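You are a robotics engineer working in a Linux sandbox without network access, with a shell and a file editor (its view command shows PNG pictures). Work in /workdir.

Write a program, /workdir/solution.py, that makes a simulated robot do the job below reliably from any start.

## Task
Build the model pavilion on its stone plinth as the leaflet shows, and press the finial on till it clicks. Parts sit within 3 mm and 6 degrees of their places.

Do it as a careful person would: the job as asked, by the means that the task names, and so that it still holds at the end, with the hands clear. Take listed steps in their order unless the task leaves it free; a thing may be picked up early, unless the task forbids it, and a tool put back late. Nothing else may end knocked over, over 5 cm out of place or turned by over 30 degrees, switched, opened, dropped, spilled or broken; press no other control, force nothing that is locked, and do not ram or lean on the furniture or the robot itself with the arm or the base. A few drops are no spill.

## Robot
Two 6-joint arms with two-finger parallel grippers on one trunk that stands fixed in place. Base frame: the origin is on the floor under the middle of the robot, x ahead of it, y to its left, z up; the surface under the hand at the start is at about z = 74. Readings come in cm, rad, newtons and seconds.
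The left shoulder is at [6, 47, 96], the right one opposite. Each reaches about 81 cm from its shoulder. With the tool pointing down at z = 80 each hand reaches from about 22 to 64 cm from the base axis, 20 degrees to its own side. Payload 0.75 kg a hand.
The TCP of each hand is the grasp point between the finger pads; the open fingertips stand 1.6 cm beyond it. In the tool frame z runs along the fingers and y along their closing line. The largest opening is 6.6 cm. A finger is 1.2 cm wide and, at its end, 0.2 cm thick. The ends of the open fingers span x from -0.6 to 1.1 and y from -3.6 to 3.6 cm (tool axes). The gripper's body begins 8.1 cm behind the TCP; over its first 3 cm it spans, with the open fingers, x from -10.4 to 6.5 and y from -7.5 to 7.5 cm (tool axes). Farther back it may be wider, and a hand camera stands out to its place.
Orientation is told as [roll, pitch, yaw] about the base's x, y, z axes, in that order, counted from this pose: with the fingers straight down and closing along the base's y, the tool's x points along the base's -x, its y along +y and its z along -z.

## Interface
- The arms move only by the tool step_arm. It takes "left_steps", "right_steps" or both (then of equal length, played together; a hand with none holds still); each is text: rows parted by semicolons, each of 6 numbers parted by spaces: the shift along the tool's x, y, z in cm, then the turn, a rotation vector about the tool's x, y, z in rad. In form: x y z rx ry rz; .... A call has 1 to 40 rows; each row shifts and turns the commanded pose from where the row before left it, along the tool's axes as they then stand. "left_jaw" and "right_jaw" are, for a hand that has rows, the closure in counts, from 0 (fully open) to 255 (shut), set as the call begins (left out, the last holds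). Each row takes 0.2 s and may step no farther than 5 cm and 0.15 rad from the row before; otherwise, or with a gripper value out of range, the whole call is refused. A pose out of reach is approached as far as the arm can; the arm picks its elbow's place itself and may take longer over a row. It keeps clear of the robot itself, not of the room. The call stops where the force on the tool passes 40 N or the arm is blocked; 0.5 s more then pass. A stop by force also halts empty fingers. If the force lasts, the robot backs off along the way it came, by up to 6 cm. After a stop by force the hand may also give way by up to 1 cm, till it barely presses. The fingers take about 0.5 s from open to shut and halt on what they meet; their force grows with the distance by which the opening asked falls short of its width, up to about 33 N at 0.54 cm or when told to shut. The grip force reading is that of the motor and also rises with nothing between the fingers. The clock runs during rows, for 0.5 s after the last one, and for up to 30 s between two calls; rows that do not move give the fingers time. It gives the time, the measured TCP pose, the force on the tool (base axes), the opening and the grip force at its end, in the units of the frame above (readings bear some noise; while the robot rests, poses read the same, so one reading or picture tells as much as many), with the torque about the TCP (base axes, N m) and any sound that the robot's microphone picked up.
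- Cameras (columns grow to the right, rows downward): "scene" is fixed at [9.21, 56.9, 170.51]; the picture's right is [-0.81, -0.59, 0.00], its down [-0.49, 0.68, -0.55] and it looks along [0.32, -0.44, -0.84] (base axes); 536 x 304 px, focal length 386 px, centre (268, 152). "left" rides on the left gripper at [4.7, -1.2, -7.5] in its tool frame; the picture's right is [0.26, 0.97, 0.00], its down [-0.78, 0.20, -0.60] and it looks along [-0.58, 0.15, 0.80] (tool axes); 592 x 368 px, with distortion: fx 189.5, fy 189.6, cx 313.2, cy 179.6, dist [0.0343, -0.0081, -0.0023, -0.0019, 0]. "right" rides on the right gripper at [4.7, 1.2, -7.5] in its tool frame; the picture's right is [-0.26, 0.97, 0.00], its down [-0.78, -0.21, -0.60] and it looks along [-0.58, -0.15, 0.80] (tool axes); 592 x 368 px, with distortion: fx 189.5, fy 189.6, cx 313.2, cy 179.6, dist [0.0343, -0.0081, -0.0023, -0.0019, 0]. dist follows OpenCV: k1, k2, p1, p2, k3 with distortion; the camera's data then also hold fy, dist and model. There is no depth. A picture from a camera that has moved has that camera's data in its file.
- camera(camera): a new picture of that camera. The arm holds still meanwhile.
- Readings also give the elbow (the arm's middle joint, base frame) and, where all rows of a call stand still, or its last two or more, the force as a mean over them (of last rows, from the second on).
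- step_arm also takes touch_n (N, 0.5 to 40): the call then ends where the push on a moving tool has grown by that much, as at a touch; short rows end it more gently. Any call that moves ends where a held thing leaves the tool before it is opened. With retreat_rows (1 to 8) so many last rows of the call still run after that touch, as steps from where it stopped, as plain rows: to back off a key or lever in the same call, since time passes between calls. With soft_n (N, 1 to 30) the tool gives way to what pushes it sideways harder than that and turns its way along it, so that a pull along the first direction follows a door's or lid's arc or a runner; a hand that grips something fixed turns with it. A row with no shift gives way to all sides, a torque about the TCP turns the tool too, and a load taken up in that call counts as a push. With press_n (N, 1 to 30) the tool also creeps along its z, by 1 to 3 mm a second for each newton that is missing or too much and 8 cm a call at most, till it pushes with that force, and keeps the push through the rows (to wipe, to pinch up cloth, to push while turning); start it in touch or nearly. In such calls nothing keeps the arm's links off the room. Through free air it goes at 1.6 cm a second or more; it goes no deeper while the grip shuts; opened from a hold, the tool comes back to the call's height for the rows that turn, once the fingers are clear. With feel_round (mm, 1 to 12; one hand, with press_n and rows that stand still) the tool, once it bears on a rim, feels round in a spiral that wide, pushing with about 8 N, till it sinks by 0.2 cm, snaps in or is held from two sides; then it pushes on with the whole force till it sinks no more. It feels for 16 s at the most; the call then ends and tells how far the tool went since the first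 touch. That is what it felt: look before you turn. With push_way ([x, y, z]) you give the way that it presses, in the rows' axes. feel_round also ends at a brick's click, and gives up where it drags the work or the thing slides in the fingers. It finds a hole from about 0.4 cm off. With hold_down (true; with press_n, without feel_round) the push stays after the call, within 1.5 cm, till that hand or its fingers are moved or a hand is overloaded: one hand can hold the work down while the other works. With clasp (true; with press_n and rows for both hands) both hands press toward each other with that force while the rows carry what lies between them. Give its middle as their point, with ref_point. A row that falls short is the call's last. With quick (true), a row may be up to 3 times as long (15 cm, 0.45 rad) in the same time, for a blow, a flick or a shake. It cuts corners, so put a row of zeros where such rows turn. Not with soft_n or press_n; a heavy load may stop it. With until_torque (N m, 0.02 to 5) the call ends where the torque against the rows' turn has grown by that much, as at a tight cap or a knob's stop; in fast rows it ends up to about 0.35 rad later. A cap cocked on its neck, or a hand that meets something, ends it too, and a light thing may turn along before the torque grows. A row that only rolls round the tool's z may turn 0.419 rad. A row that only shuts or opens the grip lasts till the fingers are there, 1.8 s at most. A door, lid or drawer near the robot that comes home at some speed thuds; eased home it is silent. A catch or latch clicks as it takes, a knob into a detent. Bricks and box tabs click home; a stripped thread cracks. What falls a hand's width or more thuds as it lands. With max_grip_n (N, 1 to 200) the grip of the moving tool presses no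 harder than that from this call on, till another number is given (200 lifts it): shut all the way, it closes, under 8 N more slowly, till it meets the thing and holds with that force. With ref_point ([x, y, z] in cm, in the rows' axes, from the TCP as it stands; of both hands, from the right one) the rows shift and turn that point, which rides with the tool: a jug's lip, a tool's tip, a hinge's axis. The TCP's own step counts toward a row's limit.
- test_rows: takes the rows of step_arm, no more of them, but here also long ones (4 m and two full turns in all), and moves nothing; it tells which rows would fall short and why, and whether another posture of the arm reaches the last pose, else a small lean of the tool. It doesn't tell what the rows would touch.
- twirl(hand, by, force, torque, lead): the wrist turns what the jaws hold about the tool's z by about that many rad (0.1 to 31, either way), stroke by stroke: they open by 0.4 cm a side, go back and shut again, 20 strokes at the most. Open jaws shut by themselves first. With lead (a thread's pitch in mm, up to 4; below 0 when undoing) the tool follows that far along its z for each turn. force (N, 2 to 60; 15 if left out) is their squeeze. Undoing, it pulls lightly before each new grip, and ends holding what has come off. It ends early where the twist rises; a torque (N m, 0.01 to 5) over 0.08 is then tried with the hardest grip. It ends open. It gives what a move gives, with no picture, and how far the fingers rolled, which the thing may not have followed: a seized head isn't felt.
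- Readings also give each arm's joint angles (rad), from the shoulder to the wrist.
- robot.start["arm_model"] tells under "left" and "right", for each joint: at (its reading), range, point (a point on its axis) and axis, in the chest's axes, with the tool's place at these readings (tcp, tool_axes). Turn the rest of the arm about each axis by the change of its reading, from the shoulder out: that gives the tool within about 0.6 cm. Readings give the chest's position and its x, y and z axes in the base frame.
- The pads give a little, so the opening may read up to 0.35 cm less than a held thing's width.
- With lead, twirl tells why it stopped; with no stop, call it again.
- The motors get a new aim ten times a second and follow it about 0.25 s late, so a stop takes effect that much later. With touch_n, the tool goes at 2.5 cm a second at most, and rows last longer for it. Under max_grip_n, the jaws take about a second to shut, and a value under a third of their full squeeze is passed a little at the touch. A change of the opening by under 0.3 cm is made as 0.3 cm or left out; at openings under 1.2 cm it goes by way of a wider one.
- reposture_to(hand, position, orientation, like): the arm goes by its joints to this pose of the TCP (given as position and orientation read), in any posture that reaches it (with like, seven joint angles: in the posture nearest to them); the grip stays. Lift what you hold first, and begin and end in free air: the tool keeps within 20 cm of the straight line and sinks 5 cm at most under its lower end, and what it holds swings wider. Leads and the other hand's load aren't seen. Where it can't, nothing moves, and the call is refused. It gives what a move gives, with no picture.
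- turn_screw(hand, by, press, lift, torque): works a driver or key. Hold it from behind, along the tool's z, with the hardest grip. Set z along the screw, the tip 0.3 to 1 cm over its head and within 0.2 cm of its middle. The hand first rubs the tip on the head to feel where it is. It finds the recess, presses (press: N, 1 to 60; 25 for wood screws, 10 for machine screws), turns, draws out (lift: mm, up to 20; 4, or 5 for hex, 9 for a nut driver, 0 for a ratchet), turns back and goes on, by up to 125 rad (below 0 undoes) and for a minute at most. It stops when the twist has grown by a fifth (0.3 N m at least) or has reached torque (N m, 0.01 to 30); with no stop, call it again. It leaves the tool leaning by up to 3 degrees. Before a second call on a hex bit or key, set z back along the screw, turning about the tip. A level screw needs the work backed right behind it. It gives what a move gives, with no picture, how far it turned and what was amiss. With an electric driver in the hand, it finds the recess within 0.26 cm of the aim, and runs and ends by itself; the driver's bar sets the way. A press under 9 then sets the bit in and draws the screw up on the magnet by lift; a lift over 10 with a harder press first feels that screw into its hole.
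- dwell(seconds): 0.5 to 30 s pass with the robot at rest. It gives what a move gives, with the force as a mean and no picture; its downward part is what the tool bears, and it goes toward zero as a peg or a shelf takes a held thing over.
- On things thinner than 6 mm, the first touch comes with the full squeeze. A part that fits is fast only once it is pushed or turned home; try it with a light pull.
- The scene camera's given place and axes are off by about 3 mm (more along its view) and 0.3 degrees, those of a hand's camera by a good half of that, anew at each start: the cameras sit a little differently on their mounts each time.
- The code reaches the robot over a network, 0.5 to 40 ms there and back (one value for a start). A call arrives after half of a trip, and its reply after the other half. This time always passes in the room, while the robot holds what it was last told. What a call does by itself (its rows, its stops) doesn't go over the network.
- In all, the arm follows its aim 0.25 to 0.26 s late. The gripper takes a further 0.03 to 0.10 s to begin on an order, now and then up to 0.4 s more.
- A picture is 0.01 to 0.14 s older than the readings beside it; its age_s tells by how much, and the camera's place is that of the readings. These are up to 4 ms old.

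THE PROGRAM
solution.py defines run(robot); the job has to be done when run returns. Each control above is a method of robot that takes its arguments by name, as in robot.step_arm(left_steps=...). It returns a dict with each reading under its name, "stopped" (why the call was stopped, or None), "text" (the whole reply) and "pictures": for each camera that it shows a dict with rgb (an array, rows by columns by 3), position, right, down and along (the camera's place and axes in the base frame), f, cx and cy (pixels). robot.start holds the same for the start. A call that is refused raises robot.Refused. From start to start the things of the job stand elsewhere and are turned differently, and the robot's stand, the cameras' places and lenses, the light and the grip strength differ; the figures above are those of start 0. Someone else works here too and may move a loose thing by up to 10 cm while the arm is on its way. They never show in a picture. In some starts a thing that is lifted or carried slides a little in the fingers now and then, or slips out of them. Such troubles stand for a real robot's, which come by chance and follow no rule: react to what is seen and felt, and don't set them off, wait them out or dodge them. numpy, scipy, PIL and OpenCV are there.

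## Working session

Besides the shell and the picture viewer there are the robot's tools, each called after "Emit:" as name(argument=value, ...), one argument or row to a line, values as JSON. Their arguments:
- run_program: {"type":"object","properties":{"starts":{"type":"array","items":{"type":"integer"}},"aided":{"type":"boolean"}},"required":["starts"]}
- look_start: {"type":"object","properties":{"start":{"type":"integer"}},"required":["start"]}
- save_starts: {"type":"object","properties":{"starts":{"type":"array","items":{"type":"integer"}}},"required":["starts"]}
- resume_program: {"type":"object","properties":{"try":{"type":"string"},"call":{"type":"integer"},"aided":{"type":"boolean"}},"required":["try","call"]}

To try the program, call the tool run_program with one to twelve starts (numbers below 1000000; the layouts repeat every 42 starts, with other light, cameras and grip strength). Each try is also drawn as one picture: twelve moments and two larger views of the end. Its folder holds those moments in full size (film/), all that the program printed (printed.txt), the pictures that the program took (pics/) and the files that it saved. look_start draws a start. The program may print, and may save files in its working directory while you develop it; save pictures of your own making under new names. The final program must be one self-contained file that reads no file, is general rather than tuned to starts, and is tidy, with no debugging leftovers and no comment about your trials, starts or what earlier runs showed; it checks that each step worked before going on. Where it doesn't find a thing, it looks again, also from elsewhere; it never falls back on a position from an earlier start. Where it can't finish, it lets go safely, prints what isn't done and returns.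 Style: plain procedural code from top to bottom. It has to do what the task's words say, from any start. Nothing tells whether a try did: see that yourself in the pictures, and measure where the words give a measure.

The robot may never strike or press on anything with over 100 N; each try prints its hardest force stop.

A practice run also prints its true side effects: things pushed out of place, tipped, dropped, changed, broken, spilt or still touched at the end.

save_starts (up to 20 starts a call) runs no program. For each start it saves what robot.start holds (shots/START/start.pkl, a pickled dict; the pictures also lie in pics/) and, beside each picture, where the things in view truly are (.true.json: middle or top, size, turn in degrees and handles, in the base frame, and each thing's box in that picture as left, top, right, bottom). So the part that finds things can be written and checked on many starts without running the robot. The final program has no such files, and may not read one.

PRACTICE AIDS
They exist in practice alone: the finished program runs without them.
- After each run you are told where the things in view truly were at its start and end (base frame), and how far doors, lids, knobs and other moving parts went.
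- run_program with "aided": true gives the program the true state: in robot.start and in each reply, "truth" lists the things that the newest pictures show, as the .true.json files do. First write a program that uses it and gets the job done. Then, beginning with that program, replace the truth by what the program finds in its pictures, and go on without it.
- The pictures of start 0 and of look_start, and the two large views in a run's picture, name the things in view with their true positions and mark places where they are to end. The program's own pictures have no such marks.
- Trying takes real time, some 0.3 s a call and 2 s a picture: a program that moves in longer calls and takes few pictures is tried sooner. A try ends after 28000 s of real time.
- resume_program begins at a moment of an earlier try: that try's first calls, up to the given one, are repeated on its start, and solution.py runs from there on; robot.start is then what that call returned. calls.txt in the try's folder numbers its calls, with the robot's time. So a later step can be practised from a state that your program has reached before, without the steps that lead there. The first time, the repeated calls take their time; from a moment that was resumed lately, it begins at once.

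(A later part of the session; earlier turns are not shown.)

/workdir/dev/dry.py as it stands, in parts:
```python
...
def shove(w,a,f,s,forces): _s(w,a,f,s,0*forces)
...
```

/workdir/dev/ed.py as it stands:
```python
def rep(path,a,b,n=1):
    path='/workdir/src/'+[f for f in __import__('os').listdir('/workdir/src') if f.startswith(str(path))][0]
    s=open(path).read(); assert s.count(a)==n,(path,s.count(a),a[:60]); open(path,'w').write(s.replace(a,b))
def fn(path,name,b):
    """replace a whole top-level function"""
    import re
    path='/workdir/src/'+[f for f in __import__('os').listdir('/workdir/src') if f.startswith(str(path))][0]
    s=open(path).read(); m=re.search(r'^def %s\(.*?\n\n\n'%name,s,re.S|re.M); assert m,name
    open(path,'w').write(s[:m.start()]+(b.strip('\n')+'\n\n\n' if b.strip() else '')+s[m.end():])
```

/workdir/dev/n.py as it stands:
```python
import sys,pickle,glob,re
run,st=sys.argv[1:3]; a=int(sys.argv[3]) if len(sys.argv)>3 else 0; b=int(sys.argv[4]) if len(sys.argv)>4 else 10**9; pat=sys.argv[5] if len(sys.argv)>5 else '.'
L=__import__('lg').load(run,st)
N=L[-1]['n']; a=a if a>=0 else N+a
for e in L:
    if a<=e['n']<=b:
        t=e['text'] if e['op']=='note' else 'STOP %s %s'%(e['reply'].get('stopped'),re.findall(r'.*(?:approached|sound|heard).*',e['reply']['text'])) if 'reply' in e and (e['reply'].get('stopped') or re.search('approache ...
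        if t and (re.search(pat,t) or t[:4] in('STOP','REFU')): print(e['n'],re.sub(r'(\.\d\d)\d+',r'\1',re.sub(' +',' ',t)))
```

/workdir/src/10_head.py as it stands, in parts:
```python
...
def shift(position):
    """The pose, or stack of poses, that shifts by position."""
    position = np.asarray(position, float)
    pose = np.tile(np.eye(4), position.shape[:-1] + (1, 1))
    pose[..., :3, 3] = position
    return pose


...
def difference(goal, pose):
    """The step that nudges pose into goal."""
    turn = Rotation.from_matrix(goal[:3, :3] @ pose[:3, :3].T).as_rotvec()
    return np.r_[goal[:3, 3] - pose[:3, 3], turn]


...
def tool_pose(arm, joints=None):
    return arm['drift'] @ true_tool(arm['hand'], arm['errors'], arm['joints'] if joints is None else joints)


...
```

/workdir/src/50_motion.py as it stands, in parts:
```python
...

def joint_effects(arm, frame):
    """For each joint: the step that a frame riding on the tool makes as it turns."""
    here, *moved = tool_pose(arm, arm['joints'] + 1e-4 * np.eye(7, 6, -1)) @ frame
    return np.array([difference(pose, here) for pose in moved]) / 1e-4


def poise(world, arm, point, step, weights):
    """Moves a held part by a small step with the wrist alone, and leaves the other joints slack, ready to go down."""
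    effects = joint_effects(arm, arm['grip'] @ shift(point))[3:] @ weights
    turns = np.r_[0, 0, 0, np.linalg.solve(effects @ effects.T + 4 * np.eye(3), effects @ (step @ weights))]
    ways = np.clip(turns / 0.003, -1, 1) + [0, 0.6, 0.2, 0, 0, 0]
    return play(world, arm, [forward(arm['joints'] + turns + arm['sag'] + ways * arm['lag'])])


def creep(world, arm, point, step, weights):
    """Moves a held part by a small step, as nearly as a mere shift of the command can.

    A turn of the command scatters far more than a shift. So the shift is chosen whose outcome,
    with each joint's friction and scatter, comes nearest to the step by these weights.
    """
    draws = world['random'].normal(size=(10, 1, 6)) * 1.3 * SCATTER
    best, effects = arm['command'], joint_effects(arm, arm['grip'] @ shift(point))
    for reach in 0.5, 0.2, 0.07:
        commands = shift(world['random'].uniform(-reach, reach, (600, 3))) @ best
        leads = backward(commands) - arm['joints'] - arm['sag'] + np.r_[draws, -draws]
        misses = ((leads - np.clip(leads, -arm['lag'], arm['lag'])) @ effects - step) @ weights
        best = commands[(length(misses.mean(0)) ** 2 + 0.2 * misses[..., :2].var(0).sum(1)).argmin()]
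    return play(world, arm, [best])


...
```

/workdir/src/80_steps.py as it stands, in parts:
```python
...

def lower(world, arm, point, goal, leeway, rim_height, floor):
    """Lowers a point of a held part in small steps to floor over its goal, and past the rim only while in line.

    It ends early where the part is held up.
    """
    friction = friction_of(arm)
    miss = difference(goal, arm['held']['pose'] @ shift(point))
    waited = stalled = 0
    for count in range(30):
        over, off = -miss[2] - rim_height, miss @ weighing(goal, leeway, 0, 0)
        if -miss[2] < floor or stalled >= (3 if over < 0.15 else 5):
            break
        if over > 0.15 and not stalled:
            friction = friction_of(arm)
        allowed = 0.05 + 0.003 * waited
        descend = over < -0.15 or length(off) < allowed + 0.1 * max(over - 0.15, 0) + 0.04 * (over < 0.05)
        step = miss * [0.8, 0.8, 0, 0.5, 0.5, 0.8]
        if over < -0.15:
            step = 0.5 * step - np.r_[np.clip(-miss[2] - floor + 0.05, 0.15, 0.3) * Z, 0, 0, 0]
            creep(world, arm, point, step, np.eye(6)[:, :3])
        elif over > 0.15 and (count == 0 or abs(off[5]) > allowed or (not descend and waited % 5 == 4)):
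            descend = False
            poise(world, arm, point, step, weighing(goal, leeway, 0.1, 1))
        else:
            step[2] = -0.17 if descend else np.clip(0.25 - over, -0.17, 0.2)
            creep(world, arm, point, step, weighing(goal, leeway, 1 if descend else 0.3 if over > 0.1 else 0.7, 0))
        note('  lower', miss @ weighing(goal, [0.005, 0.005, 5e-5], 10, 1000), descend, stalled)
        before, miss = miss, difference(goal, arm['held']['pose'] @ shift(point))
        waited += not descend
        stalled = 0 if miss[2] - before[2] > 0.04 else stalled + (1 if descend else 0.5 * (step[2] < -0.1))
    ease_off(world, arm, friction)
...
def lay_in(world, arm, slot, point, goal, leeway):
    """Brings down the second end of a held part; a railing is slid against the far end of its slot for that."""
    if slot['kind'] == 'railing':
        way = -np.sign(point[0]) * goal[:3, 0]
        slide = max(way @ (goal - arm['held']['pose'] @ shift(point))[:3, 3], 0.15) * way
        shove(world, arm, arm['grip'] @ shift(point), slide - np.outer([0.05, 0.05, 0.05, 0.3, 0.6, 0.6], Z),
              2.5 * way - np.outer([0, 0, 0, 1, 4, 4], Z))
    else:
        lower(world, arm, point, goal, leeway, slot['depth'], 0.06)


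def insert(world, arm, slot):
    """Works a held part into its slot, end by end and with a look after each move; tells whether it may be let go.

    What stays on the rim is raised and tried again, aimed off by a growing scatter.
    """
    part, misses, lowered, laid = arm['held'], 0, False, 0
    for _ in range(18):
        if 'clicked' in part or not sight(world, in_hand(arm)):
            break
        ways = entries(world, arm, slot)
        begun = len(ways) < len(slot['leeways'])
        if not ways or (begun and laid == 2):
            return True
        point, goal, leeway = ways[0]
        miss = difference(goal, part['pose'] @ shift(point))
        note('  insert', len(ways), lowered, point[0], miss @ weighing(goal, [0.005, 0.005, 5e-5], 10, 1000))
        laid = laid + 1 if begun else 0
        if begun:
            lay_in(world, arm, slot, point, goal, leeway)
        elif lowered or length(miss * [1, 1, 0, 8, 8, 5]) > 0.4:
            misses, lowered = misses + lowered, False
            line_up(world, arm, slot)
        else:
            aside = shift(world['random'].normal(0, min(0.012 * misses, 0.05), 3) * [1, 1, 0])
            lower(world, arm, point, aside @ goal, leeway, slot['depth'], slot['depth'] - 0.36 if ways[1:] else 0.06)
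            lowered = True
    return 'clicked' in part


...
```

```bash
cd /workdir/dev; cat > /tmp/p5.py <<'EOF'
exec(open('/workdir/dev/ed.py').read())
rep(50,'''def poise(world, arm, point, step, weights):
    """Moves a held part by a small step with the wrist alone, and leaves the other joints slack, ready to go down."""''','''def poise(world, arm, frame, step, weights):
    """Moves a frame by a small step with the wrist alone, and leaves the other joints slack, ready to go down."""''')
rep(50,'''def creep(world, arm, point, step, weights):
    """Moves a held part by''','''def creep(world, arm, frame, step, weights):
    """Moves a frame by''')
rep(50,"joint_effects(arm, arm['grip'] @ shift(point))","joint_effects(arm, frame)",2)
rep(80,'''def lower(world, arm, point, goal, leeway, rim_height, floor):
    """Lowers a point of a held part in small steps''','''def lower(world, arm, frame, goal, leeway, rim_height, floor):
    """Lowers a frame riding on the tool in small steps''')
rep(80,"difference(goal, arm['held']['pose'] @ shift(point))","difference(goal, tool_pose(arm) @ frame)",2)
rep(80,"creep(world, arm, point,","creep(world, arm, frame,",2)
rep(80,"poise(world, arm, point,","poise(world, arm, frame,")
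rep(80,'''    if slot['kind'] == 'railing':
        way = -np.sign(point[0]) * goal[:3, 0]
        slide = max(way @ (goal - arm['held']['pose'] @ shift(point))[:3, 3], 0.15) * way
        shove(world, arm, arm['grip'] @ shift(point), slide - np.outer([0.05, 0.05, 0.05, 0.3, 0.6, 0.6], Z),
              2.5 * way - np.outer([0, 0, 0, 1, 4, 4], Z))
    else:
        lower(world, arm, point, goal''','''    frame = arm['grip'] @ shift(point)
    if slot['kind'] == 'railing':
        way = -np.sign(point[0]) * goal[:3, 0]
        slide = max(way @ (goal - tool_pose(arm) @ frame)[:3, 3], 0.15) * way
        shove(world, arm, frame, slide - np.outer([0.05, 0.05, 0.05, 0.3, 0.6, 0.6], Z),
              2.5 * way - np.outer([0, 0, 0, 1, 4, 4], Z))
    else:
        lower(world, arm, frame, goal''')
rep(80,'''            lower(world, arm, point, aside @ goal, leeway, slot['depth'], slot['depth'] - 0.36 if ways[1:] else 0.06)
''','''            floor = slot['depth'] - 0.36 if ways[1:] else 0.06
            lower(world, arm, arm['grip'] @ shift(point), aside @ goal, leeway, slot['depth'], floor)
''')
EOF
python3 /tmp/p5.py
for s in 9 18 19 21; do echo == $s; python3 n.py 32 $s 150 401 '  insert|height|nudge|check' | cut -c1-100; done | head -120
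```

```text
== 9
150  height 0.05 [ 0.70 -0.27 0.57 33.71 18.51 -23.29]
155 check[153] table@[50.3 1.1 75.6] table@ -> None 0.2s
155  height 0.00 [ 0.62 0.27 0.08 18.74 -13.01 -15.92]
155 nudge[155] railing@[33.4 15.4 75. ] railing@ -> False 0.0s
175  insert 2 False -4.2 [ 0.03 -0.55 -18.33 5.84 -53.31 -23.40]
182  insert 2 False -4.2 [ 0.78 -1.76 -14.69 -21.88 -6.83 10.81]
204  insert 1 True 4.2 [ -5.70 -0.03 -10.17 1.73 6.48 -5.60]
208  insert 1 True 4.2 [ -2.21 -0.77 -8.96 -8.86 35.14 -14.42]
217 check[215] railing@[50.2 -4.4 75.6] railing@ -> None 0.2s
217  height 0.02 [-0.55 0.17 0.08 -0.28 -2.82 11.48]
217 nudge[217] railing@[33.4 15.4 75. ] railing@ -> False 0.0s
239  insert 2 False -4.2 [ 0.60 1.30 -17.87 25.33 -18.88 -4.13 ]
262  insert 1 True 4.2 [ -5.30 -0.29 -8.74 12.27 -17.95 -5.35]
271 check[269] railing@[55.9 0.9 75.6] railing@ -> None 0.3s
271  height 0.01 [ 0.81 -0.33 0.07 -0.85 -16.16 9.60]
271 nudge[271] railing@[32.9 10.9 75. ] railing@ -> False 0.0s
291  insert 2 False -4.2 [ 1.54 -0.95 -18.29 -8.58 -29.69 13.05]
310  insert 1 True 4.2 [ -5.42 0.47 -8.86 -0.21 -19.40 10.66]
314  insert 1 True 4.2 [-2.26 0.51 -9.35 28.35 28.63 11.25]
323 check[321] railing@[50.3 6.6 75.6] railing@ -> None 0.3s
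323  height 0.06 [-0.66 0.71 -0.30 23.81 7.06 6.61]
323 nudge[323] column@[31.1 20.8 74.5] column@ -> False 0.0s
348  insert 1 False 0. [ -9.45 -16.66 -25.26 -15.35 4.61 1.24]
351  height 2.42 [-0.14 0.52 24.26 -1.88 -5.30 3.93]
351  insert 1 False 0. [ 0.47 0.28 -24.26 -5.61 0.39 -3.93]
372  height 0.00 [ 0.18 0.16 -0.01 -2.19 -2.52 -4.74]
377 check[375] column@[55.7 -4.5 75. ] column@ -> None 1.0s
377  height 0.04 [ 0.18 0.19 -0.40 2.25 1.40 -13.99]
377 nudge[377] column@[31.8 26.2 74.5] column@ -> False 0.0s
398  height 2.39 [-12.77 11.84 23.92 -6.83 13.94 -7.39]
398  insert 1 False 0. [ 17.40 0.79 -23.92 14.73 -4.91 7.39]
398  height 2.39 [-12.77 11.84 23.92 -6.83 13.94 -7.39]
398  height 2.39 [-12.77 11.84 23.92 -6.83 13.94 -7.39]
401  height 1.88 [-2.51 0.57 18.85 4.38 7.18 15.98]
401  insert 1 False 0. [ 2.17 1.39 -18.85 2.06 -8.16 -15.98]
== 18
168 nudge[168] table@[49.7 31.8 74. ] table@ -> False 0.0s
188  height 1.83 [ 3.07 -2.11 18.35 -3.55 -18.68 0.07]
188  insert 1 False 0. [ -3.57 -1.07 -18.35 -12.33 14.47 -0.07]
188  height 1.83 [ 3.07 -2.11 18.35 -3.55 -18.68 0.07]
188  height 1.83 [ 3.07 -2.11 18.35 -3.55 -18.68 0.07]
191  height 1.33 [-1.40 -0.25 13.33 1.43 3.09 -3.86]
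191  insert 1 False 0. [ 0.68 1.25 -13.33 1.51 -3.05 3.86]
202  height 0. [ 0.94 -0.27 0.00 -0.50 -7.06 -18.30]
207 check[205] table@[57.5 15.5 75.6] table@ -> None 0.2s
207  height 0.00 [ 0.82 0.64 0.08 16.67 -18.57 -54.58]
207 nudge[207] railing@[37.6 33.5 75. ] railing@ -> False 0.0s
227  insert 2 False -4.2 [ -1.65 -1.82 -18.23 -33.04 -5.46 22.79]
248  insert 2 True -4.2 [ 1.23 0.59 -7.92 7.05 -59.90 8.45]
253  insert 2 False -4.2 [ 0.12 -1.18 -10.53 -25.37 3.59 9.08]
266  insert 2 True -4.2 [ -0.96 -0.97 -9.95 -30.71 16.96 -1.59]
272  insert 2 False -4.2 [ 1.09 1.65 -12.59 11.81 -5.58 7.90]
283  insert 1 True 4.2 [-5.13 0.52 -9.46 27.15 -8.43 6.20]
287  insert 1 True 4.2 [ -2.56 0.19 -5.17 22.00 -10.34 6.67]
296 check[294] railing@[58.3 10. 75.6] railing@ -> None 0.3s
296  height 0.03 [ 0.04 0.23 -0.34 14.48 2.28 1.16]
296 nudge[296] railing@[37.5 33.4 75. ] railing@ -> False 0.0s
319  insert 2 False -4.2 [ 0.26 -0.68 -17.65 -12.39 7.11 11.18]
340  insert 1 True 4.2 [ -2.84 -0.75 -6.34 -8.39 -22.61 2.46]
344  insert 1 True 4.2 [-2.52 -0.76 -7.64 9.99 -2.99 0.69]
353 check[351] railing@[56.6 21. 75.6] railing@ -> None 0.3s
353  height 0.00 [-0.39 0.56 -0.00 3.70 -0.13 -2.61]
353 nudge[353] railing@[37.5 33.6 75. ] railing@ -> False 0.0s
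374  insert 2 False -4.2 [ -0.73 1.49 -17.03 34.92 14.75 2.41]
389  insert 1 True 4.2 [ -5.12 -0.07 -12.17 27.61 19.91 1.75]
393  insert 1 True 4.2 [ -2.55 0.83 -10.29 4.03 57.18 5.51]
401 f:2178 < look:933 < measure:1505 < measure:2209 < g:2205 < sight:1785 < check:1884 < g:2205 < se
== 19
150 nudge[150] table@[ 38. -10. 74.] table@ -> False 0.0s
170  height 1.78 [ 1.80 0.43 17.82 6.23 4.34 -4.86]
170  insert 1 False 0. [ -1.44 1.17 -17.82 -7.23 2.31 4.86]
188  height 0.66 [ 0.93 0.38 6.60 8.82 7.73 -11.63]
188  insert 1 True 0. [ -0.87 0.51 -6.60 -11.50 2.30 11.63]
188  height 0.66 [ 0.93 0.38 6.60 8.82 7.73 -11.63]
188  height 0.66 [ 0.93 0.38 6.60 8.82 7.73 -11.63]
194  height 1.09 [ 0.94 0.58 10.95 -0.56 -12.67 0.35]
194  insert 1 False 0. [ -1.04 0.39 -10.95 10.40 7.25 -0.35]
214  height 0.02 [ 0.81 -0.86 -0.19 6.60 -30.99 -22.71]
219 check[217] table@[ 55.9 -13. 75.6] table@ -> None 0.2s
219  height 0.01 [ -0.34 0.34 0.17 17.40 -13.39 24.38]
219 nudge[219] railing@[37.7 6.9 75. ] railing@ -> False 0.0s
239  insert 2 False -4.2 [ 1.48 -1.05 -18.17 5.70 -11.09 11.43]
250  insert 1 True 4.2 [-4.33 -0.23 -7.99 15.95 -1.01 -3.24]
254  insert 1 True 4.2 [-2.46 0.02 -6.43 15.65 6.06 -2.47]
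264 check[262] railing@[ 61.4 -13.8 75.6] railing@ -> None 0.2s
264  height 0.06 [ 0.52 -0.26 -0.34 4.77 -16.60 4.81]
264 nudge[264] railing@[37.6 6.9 75. ] railing@ -> False 0.0s
286  insert 2 False -4.2 [ 2.61 0.35 -18.88 -3.02 -46.71 -80.45]
290  insert 2 False -4.2 [ -0.87 1.06 -14.27 -5.11 -5.94 23.02]
305  insert 2 True -4.2 [ -2.17 0.58 -5.95 54.10 33.86 -24.95]
313  insert 2 False -4.2 [ -0.24 -0.15 -5.59 -23.44 31.45 21.69]
333  insert 2 True -4.2 [ -1.90 -0.01 -6.87 -36.84 46.66 52.27]
337  insert 2 False -4.2 [ 0.95 -0.61 -10.26 2.48 4.97 -7.80]
346  insert 1 True 4.2 [ -5.29 0.2 -10.87 -2.04 10.38 5.77]
350  insert 1 True 4.2 [ -2.17 -0.07 -13.43 2.68 89.69 3.04]
359 check[357] railing@[56.5 -7.6 75.6] railing@ -> None 0.3s
359  height 0.06 [-0.64 0.48 0.44 -6.16 -4.82 0.44]
359 nudge[359] railing@[37.7 6.9 75. ] railing@ -> False 0.0s
380  insert 2 False -4.2 [ 3.43 -0.94 -19.10 -12.87 -54.86 19.91]
383  insert 2 False -4.2 [ 1.62 -0.90 -13.97 -4.05 -4.61 -8.28]
392  insert 1 True 4.2 [-4.47 0.52 -8.95 -6.31 4.72 2.89]
396  insert 1 True 4.2 [-1.87 1.24 -6.00 0.28 4.94 10.23]
== 21
152  height 1.77 [ 0.37 0.01 17.75 10.31 13.49 -5.64]
152  insert 1 False 0. [ 0.36 -0.08 -17.75 13.45 10.37 5.64]
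170  height 0.14 [-0.15 -1.65 1.48 22.62 36.76 26.55]
175 check[173] table@[ 49.3 -10.9 75.6] table@ -> None 0.2s
175  height 0.03 [ 0.37 -0.06 -0.36 7.13 -2.89 -18.25]
175 nudge[175] railing@[33.5 15.8 75. ] railing@ -> False 0.0s
195  insert 2 False -4.2 [ 1.19 -0.39 -17.65 0.42 -40.87 11.30]
213  insert 1 True 4.2 [ -5.4 1.03 -7.79 2.12 -28.08 7.56]
217  insert 1 True 4.2 [ -2.00 0.80 -5.12 -8.63 -11.87 4.19]
227 check[225] railing@[54.7 -9.5 75.6] railing@ -> None 0.2s
227  height 0.03 [ 0.91 -0.13 -0.19 11.47 -28.13 2.21]
227 nudge[227] railing@[33.4 15.8 75. ] railing@ -> False 0.0s
263  insert 2 False 4.2 [ 1.68 -0.00 -18.86 6.23 -32.98 -4.81]
291  insert 1 True -4.2 [ 3.68 0.18 -11.61 -8.42 -37.96 -10.88]
295  insert 1 True -4.2 [ 2.65 -0.66 -16.25 5.96 -137.03 1.21]
304 check[302] railing@[ 50.8 -16.2 76.2] railing@ -> None 0.4s
```

```bash
cd /workdir; wc -l src/*; cat src/10_head.py src/20_solids.py src/30_parts.py
```

```text
   154 src/10_head.py
    96 src/20_solids.py
   156 src/30_parts.py
   238 src/40_vision.py
   305 src/50_motion.py
   341 src/60_search.py
   174 src/70_grasps.py
   193 src/75_handling.py
   333 src/80_steps.py
    65 src/85_job.py
    93 src/90_run.py
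  2148 total
"""Builds the model pavilion on its plinth with two arms and their hand cameras.

Each arm is first calibrated against the plinth. Every part is then found by its colour and shape,
measured by fitting its edges in the pictures, gripped so that its place can be reached (by way of
the other hand if need be), measured again over its place, lowered in and checked.
Lengths are in cm, angles in rad, and poses are 4 x 4 matrices in the base frame.
"""
import contextlib
import functools
import itertools
import re

import cv2
import numpy as np
from scipy.ndimage import uniform_filter
from scipy.optimize import least_squares
from scipy.spatial import ConvexHull
from scipy.spatial.distance import cdist
from scipy.spatial.transform import Rotation

HANDS = ('left', 'right')
OTHER = {'left': 'right', 'right': 'left'}
SIDE = {'left': 1, 'right': -1}
TABLE_Z = 74.0
WIDE_OPEN = 6.6
X, Y, Z = np.eye(3)
QUARTER = np.pi / 2


# ---------------------------------------------------------------- poses

def shift(position):
    """The pose, or stack of poses, that shifts by position."""
    position = np.asarray(position, float)
    pose = np.tile(np.eye(4), position.shape[:-1] + (1, 1))
    pose[..., :3, 3] = position
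    return pose


def spin(axis, angle):
    """The pose, or stack of poses, that turns about axis by angle."""
    cross = np.zeros((4, 4))
    cross[[2, 0, 1], [1, 2, 0]] = axis
    cross = cross - cross.T
    angle = np.asarray(angle, float)[..., None, None]
    return np.eye(4) + np.sin(angle) * cross + (1 - np.cos(angle)) * (cross @ cross)


def random_turns(count, random):
    poses = shift(np.zeros((count, 3)))
    poses[:, :3, :3] = Rotation.random(count, random).as_matrix()
    return poses


def inverse(pose):
    return np.linalg.inv(pose)


def carry(pose, points):
    """Points given in the frame of pose, told in the outer frame."""
    return points @ np.swapaxes(pose[..., :3, :3], -1, -2) + pose[..., None, :3, 3]


def nudged(pose, step):
    """The pose shifted by step[:3] and turned about its own origin by step[3:]."""
    moved = pose.copy()
    moved[:3, :3] = Rotation.from_rotvec(step[3:]).as_matrix() @ pose[:3, :3]
    moved[:3, 3] += step[:3]
    return moved


def difference(goal, pose):
    """The step that nudges pose into goal."""
    turn = Rotation.from_matrix(goal[:3, :3] @ pose[:3, :3].T).as_rotvec()
    return np.r_[goal[:3, 3] - pose[:3, 3], turn]


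def yaw_of(pose):
    return np.arctan2(pose[1, 0], pose[0, 0])


def length(vectors):
    return np.linalg.norm(vectors, axis=-1)


def dot(first, second):
    return (first * second).sum(-1)


def unit(vectors):
    return vectors / np.maximum(length(vectors), 1e-9)[..., None]


def ramp(values, low, high):
    return np.clip((values - low) / (high - low), 0, 1)


# ---------------------------------------------------------------- arm kinematics

SHOULDER = {'left': np.array([6.0, 47.0, 96.0]), 'right': np.array([6.0, -47.0, 96.0])}
UPPER_ARM, FOREARM, HAND_LENGTH, ELBOW_OFFSET = 30.585, 30.0, 19.975, 0.19595
JOINT_SIGN = {'left': np.array([-1, 1, 1, -1, 1, -1]), 'right': np.ones(6)}
CAMERA_MOUNT = {'left': nudged(np.eye(4), [4.68, -1.26, -7.6, -0.5451, -0.4180, 1.2624]),
                'right': nudged(np.eye(4), [4.71, 1.26, -7.5, -0.4475, -0.5824, 1.7567])}


def forward(joints):
    """The tool's pose relative to the shoulder."""
    waist, shoulder, elbow, roll, pitch, twist = np.moveaxis(joints, -1, 0)
    return (spin(Z, waist) @ spin(Y, shoulder + ELBOW_OFFSET) @ shift(UPPER_ARM * Z)
            @ spin(Y, elbow - ELBOW_OFFSET) @ shift(FOREARM * Z)
            @ spin(Z, roll) @ spin(Y, pitch) @ spin(Z, twist) @ shift(HAND_LENGTH * Z))


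def backward(tool):
    """Joint angles for a tool pose relative to the shoulder; the arm is straight where it is too short."""
    wrist = tool[..., :3, 3] - HAND_LENGTH * tool[..., :3, 2]
    cosine = (length(wrist) ** 2 - UPPER_ARM ** 2 - FOREARM ** 2) / (2 * UPPER_ARM * FOREARM)
    bend = np.arccos(np.clip(cosine, -1, 1))
    waist = np.arctan2(wrist[..., 1], wrist[..., 0])
    lean = (np.arctan2(length(wrist[..., :2]), wrist[..., 2])
            - np.arctan2(FOREARM * np.sin(bend), UPPER_ARM + FOREARM * np.cos(bend)))
    rest = spin(Y, -lean - bend) @ spin(Z, -waist) @ tool
    return np.stack([waist, lean - ELBOW_OFFSET, bend + ELBOW_OFFSET,
                     np.arctan2(rest[..., 1, 2], rest[..., 0, 2]), np.arccos(np.clip(rest[..., 2, 2], -1, 1)),
                     np.arctan2(rest[..., 2, 1], -rest[..., 2, 0])], -1)


def shoulder_pose(hand, errors):
    return nudged(shift(SHOULDER[hand]), errors[12:])


def true_tool(hand, errors, joints):
    """The tool's true pose at these joint readings; errors holds those of joints, camera mount and base."""
    return shoulder_pose(hand, errors) @ forward(joints + errors[:6])


def camera_mount(hand, errors):
    return nudged(CAMERA_MOUNT[hand], errors[6:12])


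def camera_pose(hand, errors, joints):
    return true_tool(hand, errors, joints) @ camera_mount(hand, errors)


def tool_pose(arm, joints=None):
    return arm['drift'] @ true_tool(arm['hand'], arm['errors'], arm['joints'] if joints is None else joints)


def joints_for(arm, tool):
    """The joint readings at which the tool truly has this pose."""
    return backward(inverse(arm['drift'] @ shoulder_pose(arm['hand'], arm['errors'])) @ tool) - arm['errors'][:6]


# ---------------------------------------------------------------- shapes

COLOURS = ('red', 'green', 'yellow', 'stone', 'tan', 'gold', 'black')
CREASE, ROUND, RIM = range(3)


def square(half_x, half_y=None):
    return np.array([[1, 1], [-1, 1], [-1, -1], [1, -1]]) * [half_x, half_y or half_x]


def circle(radius, corners=24):
    angles = np.arange(corners) * 2 * np.pi / corners
    return radius * np.c_[np.cos(angles), np.sin(angles)]


def at_height(polygon, z):
    return np.c_[polygon, np.full(len(polygon), z)]


def edge_samples(start, end, face_a, face_b, sort, colour, rough):
    """Rows of: point, direction, the normals of both faces, sort, colour, and the model's roughness."""
    count = max(1, round(length(end - start) / max(0.3, length(end - start) / 24)))
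    return [np.r_[start + (end - start) * (k + 0.5) / count, unit(end - start), face_a, face_b,
                  sort, COLOURS.index(colour), rough] for k in range(count)]


def solid(colour, points, rough=0.0):
    """The convex body around these points, with its faces and samples of its edges."""
    hull = ConvexHull(points)
    edges = []
    for a, (corners, neighbours) in enumerate(zip(hull.simplices, hull.neighbors)):
        for k, b in enumerate(neighbours):
            face_a, face_b = hull.equations[a, :3], hull.equations[b, :3]
            if a < b and face_a @ face_b < 0.9999:
                start, end = points[np.delete(corners, k)]
                edges += edge_samples(start, end, face_a, face_b, ROUND if face_a @ face_b > 0.6 else CREASE,
                                      colour, rough)
    return {'colour': colour, 'points': points[hull.vertices], 'edges': np.array(edges),
            'faces': np.unique(hull.equations.round(6), axis=0)}


def prism(colour, polygon, bottom, top, rough=0.0):
    return solid(colour, np.r_[at_height(polygon, bottom), at_height(polygon, top)], rough)


def turned(colour, profile, rough=0.0):
    """A convex body of revolution from (height, radius) pairs."""
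    return solid(colour, np.vstack([at_height(circle(radius), z) for z, radius in profile]), rough)


def rim(colour, polygon, z, facing=1, sort=RIM):
    """Samples of the edge of an opening in a level face; one that is not dark inside counts as a crease."""
    corners = at_height(polygon, z)
    return [row for start, end in zip(corners, np.roll(corners, -1, 0))
            for row in edge_samples(start, end, facing * Z, unit(np.cross(Z, end - start)), sort, colour, 0.0)]


def body_gaps(body, points):
    """How far points lie outside a convex body, at least."""
    box = length(np.maximum(np.maximum(body['points'].min(0) - points, points - body['points'].max(0)), 0))
    planes = (points @ body['faces'][:, :3].T + body['faces'][:, 3]).max(-1)
    return np.where(planes > 0, np.maximum(planes, box), planes)


def thinned(points, spacing):
    return points[np.unique((points / spacing).round(), axis=0, return_index=True)[1]]


def shape(solids, rims=(), edges=None):
    """A thing made of convex bodies, with the edges that show on its outside."""
    if edges is None:
        edges = np.vstack([body['edges'] for body in solids])
    for face, next_face in ((6, 9), (9, 6)):
        beside = edges[:, :3] + 0.02 * edges[:, face:face + 3] - 0.01 * edges[:, next_face:next_face + 3]
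        edges = edges[np.min([body_gaps(body, beside) for body in solids], 0) >= 0]
    points = np.vstack([body['points'] for body in solids])
    middle = (points.min(0) + points.max(0)) / 2
    return {'solids': solids, 'edges': np.vstack([edges, *rims]), 'points': points, 'middle': middle,
            'radius': length(points - middle).max(),
            'probes': thinned(np.vstack([points] + [body['edges'][:, :3] for body in solids]), 1.2)}


def gaps(points, things, far=6.0):
    """How far points lie outside these things, up to far."""
    flat = points.reshape(-1, 3)
    gap = (np.zeros(points.shape[:-1]) + far).ravel()
    squares = (flat ** 2).sum(1)
    for thing in things:
        middle = middle_of(thing)
        near = np.flatnonzero(squares - 2 * flat @ middle + middle @ middle < (gap + thing['shape']['radius']) ** 2)
        local = (flat[near] - thing['pose'][:3, 3]) @ thing['pose'][:3, :3]
        for body in thing['shape']['solids'] if len(near) else ():
            gap[near] = np.minimum(gap[near], body_gaps(body, local))
    return gap.reshape(points.shape[:-1])


# ---------------------------------------------------------------- the kit

BAY = 5.5
CORNERS = square(BAY)


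def eaves(half, z, lift):
    """Samples of a roof's four eaves, which curve up toward the corners."""
    along = np.linspace(-0.9, 0.9, 25)
    line = np.c_[np.full(25, half), half * along, z + lift * np.abs(along) ** 3]
    return [edge_samples(start, end, 0.05 * turn[:3, 0] + Z, 0.05 * turn[:3, 0] - Z, ROUND, 'yellow', 0.04)[0]
            for turn in spin(Z, QUARTER * np.arange(4))
            for start, end in zip(carry(turn, line), carry(turn, line[1:]))]


def roof(lug, board, sections, lift, crown, rims=()):
    """A roof from the half widths of its lug and board, (height, half width) pairs of its slopes, and its crown."""
    (eave, half), (ridge, _) = sections[0], sections[-1]
    bodies = [prism('green', square(lug), 0, 0.7, 0.1), prism('red', square(board), 0.7, eave), *crown]
    slopes = [solid('yellow', np.r_[at_height(square(wide), low), at_height(square(narrow), high)])
              for (low, wide), (high, narrow) in zip(sections, sections[1:])]
    edges = np.vstack([body['edges'] for body in bodies])
    return shape(bodies + slopes, [*rims, eaves(half, eave, lift)], edges[(edges[:, 2] < eave - 0.1) | (edges[:, 2] > ridge + 0.3)])


SHAPES = {
    'plinth': shape([prism('stone', square(8.2), 0, 2.4), prism('stone', square(2.8, 0.55) - [0, 8.75], 0, 1.6, 0.1),
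                     prism('stone', square(2.8, 1.1) - [0, 9.3], 0, 0.8, 0.1)],
                    [rim('stone', opening, 2.4) for opening in
                     [circle(1.045), square(4.25, 0.35) + [0, BAY], square(0.35, 4.25) + [BAY, 0],
                      square(0.35, 4.25) - [BAY, 0], *(circle(0.845, 16) + corner for corner in CORNERS)]]),
    'leaflet': shape([solid('stone', np.r_[at_height(square(21.2, 0.4), 0),
                                           at_height(square(21.2, 0.4) + [0, 14.7], 25.7)], 0.5)]),
    'rack': shape([prism('tan', square(5.4, 12), 0, 1.8, 0.05)]),
    'table': shape([turned('stone', [(0, 0.92), (0.1, 1.0), (1.35, 1.0), (2.25, 0.7)]),
                    turned('stone', [(2.25, 0.7), (3.05, 1.25)], 0.1), prism('stone', circle(1.88), 3.05, 3.85)]),
    'railing': shape([prism('red', square(4.18, 0.3), 0, 1.5), prism('red', square(4.15, 0.24), 1.5, 3.5),
                      prism('red', square(4.18, 0.3), 3.5, 4.2)]),
    'column': shape([prism('red', circle(0.8), 0, 10.2), turned('tan', [(10.2, 0.345), (11.34, 0.345), (11.5, 0.21)])]),
    'beam': shape([*(prism('gold', square(0.01, 0.62) + [x, 0], 0.17, 1.23, 0.1) for x in (-7.595, 7.595)),
                   prism('green', square(7.585, 0.8), 0, 0.68), prism('green', square(4.635, 0.8), 0, 1.39),
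                   *(prism('green', square(0.61, 0.8) + [x, 0], 0, 1.39) for x in (-6.975, 6.975))],
                  [rim('green', circle(0.433, 16) + [x, 0], z, facing)
                   for x in (-BAY, BAY) for z, facing in ((0.68, 1), (0, -1))]),
    'large roof': roof(4.6, 8.74, [(1.19, 8.75), (2.2, 5.5), (3.9, 2.55)], 0.84, [prism('green', square(2.57), 3.6, 5.2)],
                       [rim('green', square(2.15), 5.2, sort=CREASE)]),
    'lantern': shape([prism('red', square(2.02), 0, 0.75), prism('red', square(2.09), 0.75, 3.8)],
                     [rim('red', square(1.77), 3.8, sort=CREASE)]),
    'small roof': roof(1.7, 5.17, [(1.1, 5.18), (1.9, 3.0), (3.2, 1.0)], 0.56,
                       [prism('green', circle(1.16), 3.0, 4.5), turned('tan', [(4.5, 0.34), (5.22, 0.34), (5.4, 0.21)])]),
    'finial': shape([turned('gold', [(0, 0.88), (0.39, 1.145), (1.26, 1.145), (1.93, 0.47)]),
                     turned('gold', [(1.93, 0.47), (2.27, 0.665), (2.57, 0.665), (3.49, 0.05)])],
                    [rim('gold', circle(0.38, 12), 0, -1)]),
}
IN_RACK = ([('column', shift([x, y, 0.5])) for x in (-2.8, 2.8) for y in (4.0, 9.6)]
           + [('railing', shift([0, y, 1.0])) for y in (-1.15, -5.65, -10.15)])
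SHAPES['rackful'] = shape(SHAPES['rack']['solids'] + [solid('red', carry(place, SHAPES[kind]['solids'][0]['points']))
                                                      for kind, place in IN_RACK])


def make_thing(kind, pose):
    return {'kind': kind, 'shape': SHAPES[kind], 'pose': pose}


def middle_of(thing):
    return thing['pose'][:3, :3] @ thing['shape']['middle'] + thing['pose'][:3, 3]


def among(thing, things):
    return any(thing is other for other in things)


def without(things, *left_out):
    return [thing for thing in things if not among(thing, left_out)]


def rests(kind, turns):
    """The poses in which a thing, turned in each of these ways, lies with its middle over the table's origin."""
    poses = np.array([turn @ shift(-SHAPES[kind]['middle']) for turn in turns])
    poses[:, 2, 3] += TABLE_Z - carry(poses, SHAPES[kind]['points'])[..., 2].min(1)
    return poses


UPRIGHT, ON_SIDE, OVERTURNED = spin(X, QUARTER * np.arange(3))
RESTING = {kind: spin(X, np.radians(tilts)) for kind, tilts in {
    'table': (0, 70, 180), 'railing': (0, 90), 'column': (0, 90), 'beam': (0,), 'large roof': (0,),
    'lantern': (0, 90), 'small roof': (0,), 'finial': (0, 90), 'plinth': (0,), 'rackful': (0,), 'leaflet': (0,)}.items()}
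LOOK_ALIKES = {kind: shift(height * Z) @ turns @ shift(-height * Z) for kind, height, turns in (
    ('plinth', 0, spin(Z, QUARTER * np.arange(4))),
    ('table', 2.3, [UPRIGHT, OVERTURNED]),
    ('railing', 2.1, [UPRIGHT, OVERTURNED]),
    ('column', 5.1, [UPRIGHT, OVERTURNED]),
    ('beam', 0.7, spin(X, QUARTER * np.arange(4))),
    ('lantern', 1.9, np.r_[spin(X, QUARTER * np.arange(4)), spin(Y, [-QUARTER, QUARTER])]),
    ('finial', 1.1, spin(Y, np.arange(6) * np.pi / 3)))}
OPENINGS = {  # points in notches, between bars and on panes, and the sides from which they show
    'railing': np.array([[[x, 0, z], side] for x in np.linspace(-3.5, 3.5, 29) for z in (2.8, 3.05) for side in (Y, -Y)]),
    'beam': np.array([[[end + x, y, 1.3], side] for end in (-BAY, BAY) for x in (-0.4, 0, 0.4) for y in (-0.7, 0.7)
                      for side in (Y, -Y)]),
    'lantern': np.array([[2.09 * side + along * np.cross(Z, side) + 2.95 * Z, side]
                         for along in (-1.1, -0.37, 0.37, 1.1) for side in (X, Y, -X, -Y)])}


# ---------------------------------------------------------------- the hands

FINGER_SECTIONS = np.array([  # z, x from, x to, y from and y to, counted from the fingertip's inner edge
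    [1.6, -0.15, 0.87, 0.0, 0.2], [-4.2, -2.2, 2.2, 0.45, 2.2], [-5.0, -2.5, 3.0, 0.5, 2.4],
    [-6.2, -2.5, 3.0, 0.6, 2.5], [-8.0, -2.0, 2.0, 0.6, 2.5]])
FINGER = [np.array([[x, y, z] for z, *spans in pair for x in spans[:2] for y in spans[2:]])
          for pair in zip(FINGER_SECTIONS, FINGER_SECTIONS[1:])]
SHAPES['finger'] = shape([solid('black', corners) for corners in FINGER])
SHAPES['far finger'] = shape([solid('black', corners * [1, -1, 1]) for corners in FINGER])
SHAPES['palm'] = shape([prism('black', square(2.6, 7.5), -10.2, -7), prism('black', square(3.4), -23, -10),
                        prism('black', square(4, 2.3) - [7, 0], -13.6, -8.4),
                        prism('black', square(2, 2.5) + [4.5, 0], -11, -8)])
SHAPES['forearm'] = shape([prism('black', square(3.2), 0, FOREARM)])
SHAPES['room'] = shape([prism('black', square(120), 0, TABLE_Z), prism('black', square(20, 64) - [2.7, 0], 0, 84.5),
                        prism('black', square(20, 80) + [99, 0], 0, 90),
                        *(prism('black', circle(radius, 8) + place[:2], 84, top)
                          for place in SHOULDER.values() for radius, top in ((10.5, 88.5), (7, 100)))])
SHAPES['unseen'] = shape([prism('black', square(120), 0, TABLE_Z + 12)])
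ROOM = make_thing('room', np.eye(4))
PALM_BALLS = np.array([[x, y, -8.9, 2.6] for x in (-1, 1) for y in (-5.8, -2.9, 0, 2.9, 5.8)]
                      + [[x, y, z, radius] for x, z, radius in ((-8.4, -11, 3.3), (4.9, -8.8, 2.1)) for y in (-1, 1)]
                      + [[0, 0, z, 4.6] for z in (-13, -16.5, -20)] + [[-5, 0, -12, 2.2]])


def hand_balls(opening):
    """Centres, in the tool frame, and radii of balls that cover a hand, more amply toward the wrist."""
    balls = []
    for z in (1.48, 1.0, 0.3, -0.6, -1.6, -2.8, -4.2, -5.6):
        back, front, inner, outer = (np.interp(-z, -FINGER_SECTIONS[:, 0], span) for span in FINGER_SECTIONS.T[1:])
        radius = (outer - inner) / 2
        balls += [[x, side * (inner + outer) / 2, z, radius + inner, side / 2]
                  for x in np.linspace(back + radius, front - radius, 3) for side in (1, -1)]
    balls = np.r_[balls, np.pad(PALM_BALLS, ((0, 0), (0, 1)))]
    return balls[:, :3] + np.multiply.outer(opening, np.outer(balls[:, 4], Y)), balls[:, 3]


def hand_things(tool, opening):
    return [make_thing('finger', tool @ shift(Y * opening / 2)), make_thing('far finger', tool @ shift(-Y * opening / 2)),
            make_thing('palm', tool)]


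def elbow_pose(arm, joints):
    waist, shoulder, elbow = np.moveaxis(joints + arm['errors'][:6], -1, 0)[:3]
    return (shift(SHOULDER[arm['hand']]) @ spin(Z, waist) @ spin(Y, shoulder + ELBOW_OFFSET) @ shift(UPPER_ARM * Z)
            @ spin(Y, elbow - ELBOW_OFFSET))


def arm_things(arm, joints=None):
    """An arm's hand and forearm, as things that are in the way."""
    joints = arm['joints'] if joints is None else joints
    return hand_things(tool_pose(arm, joints), arm['width']) + [make_thing('forearm', elbow_pose(arm, joints))]
```

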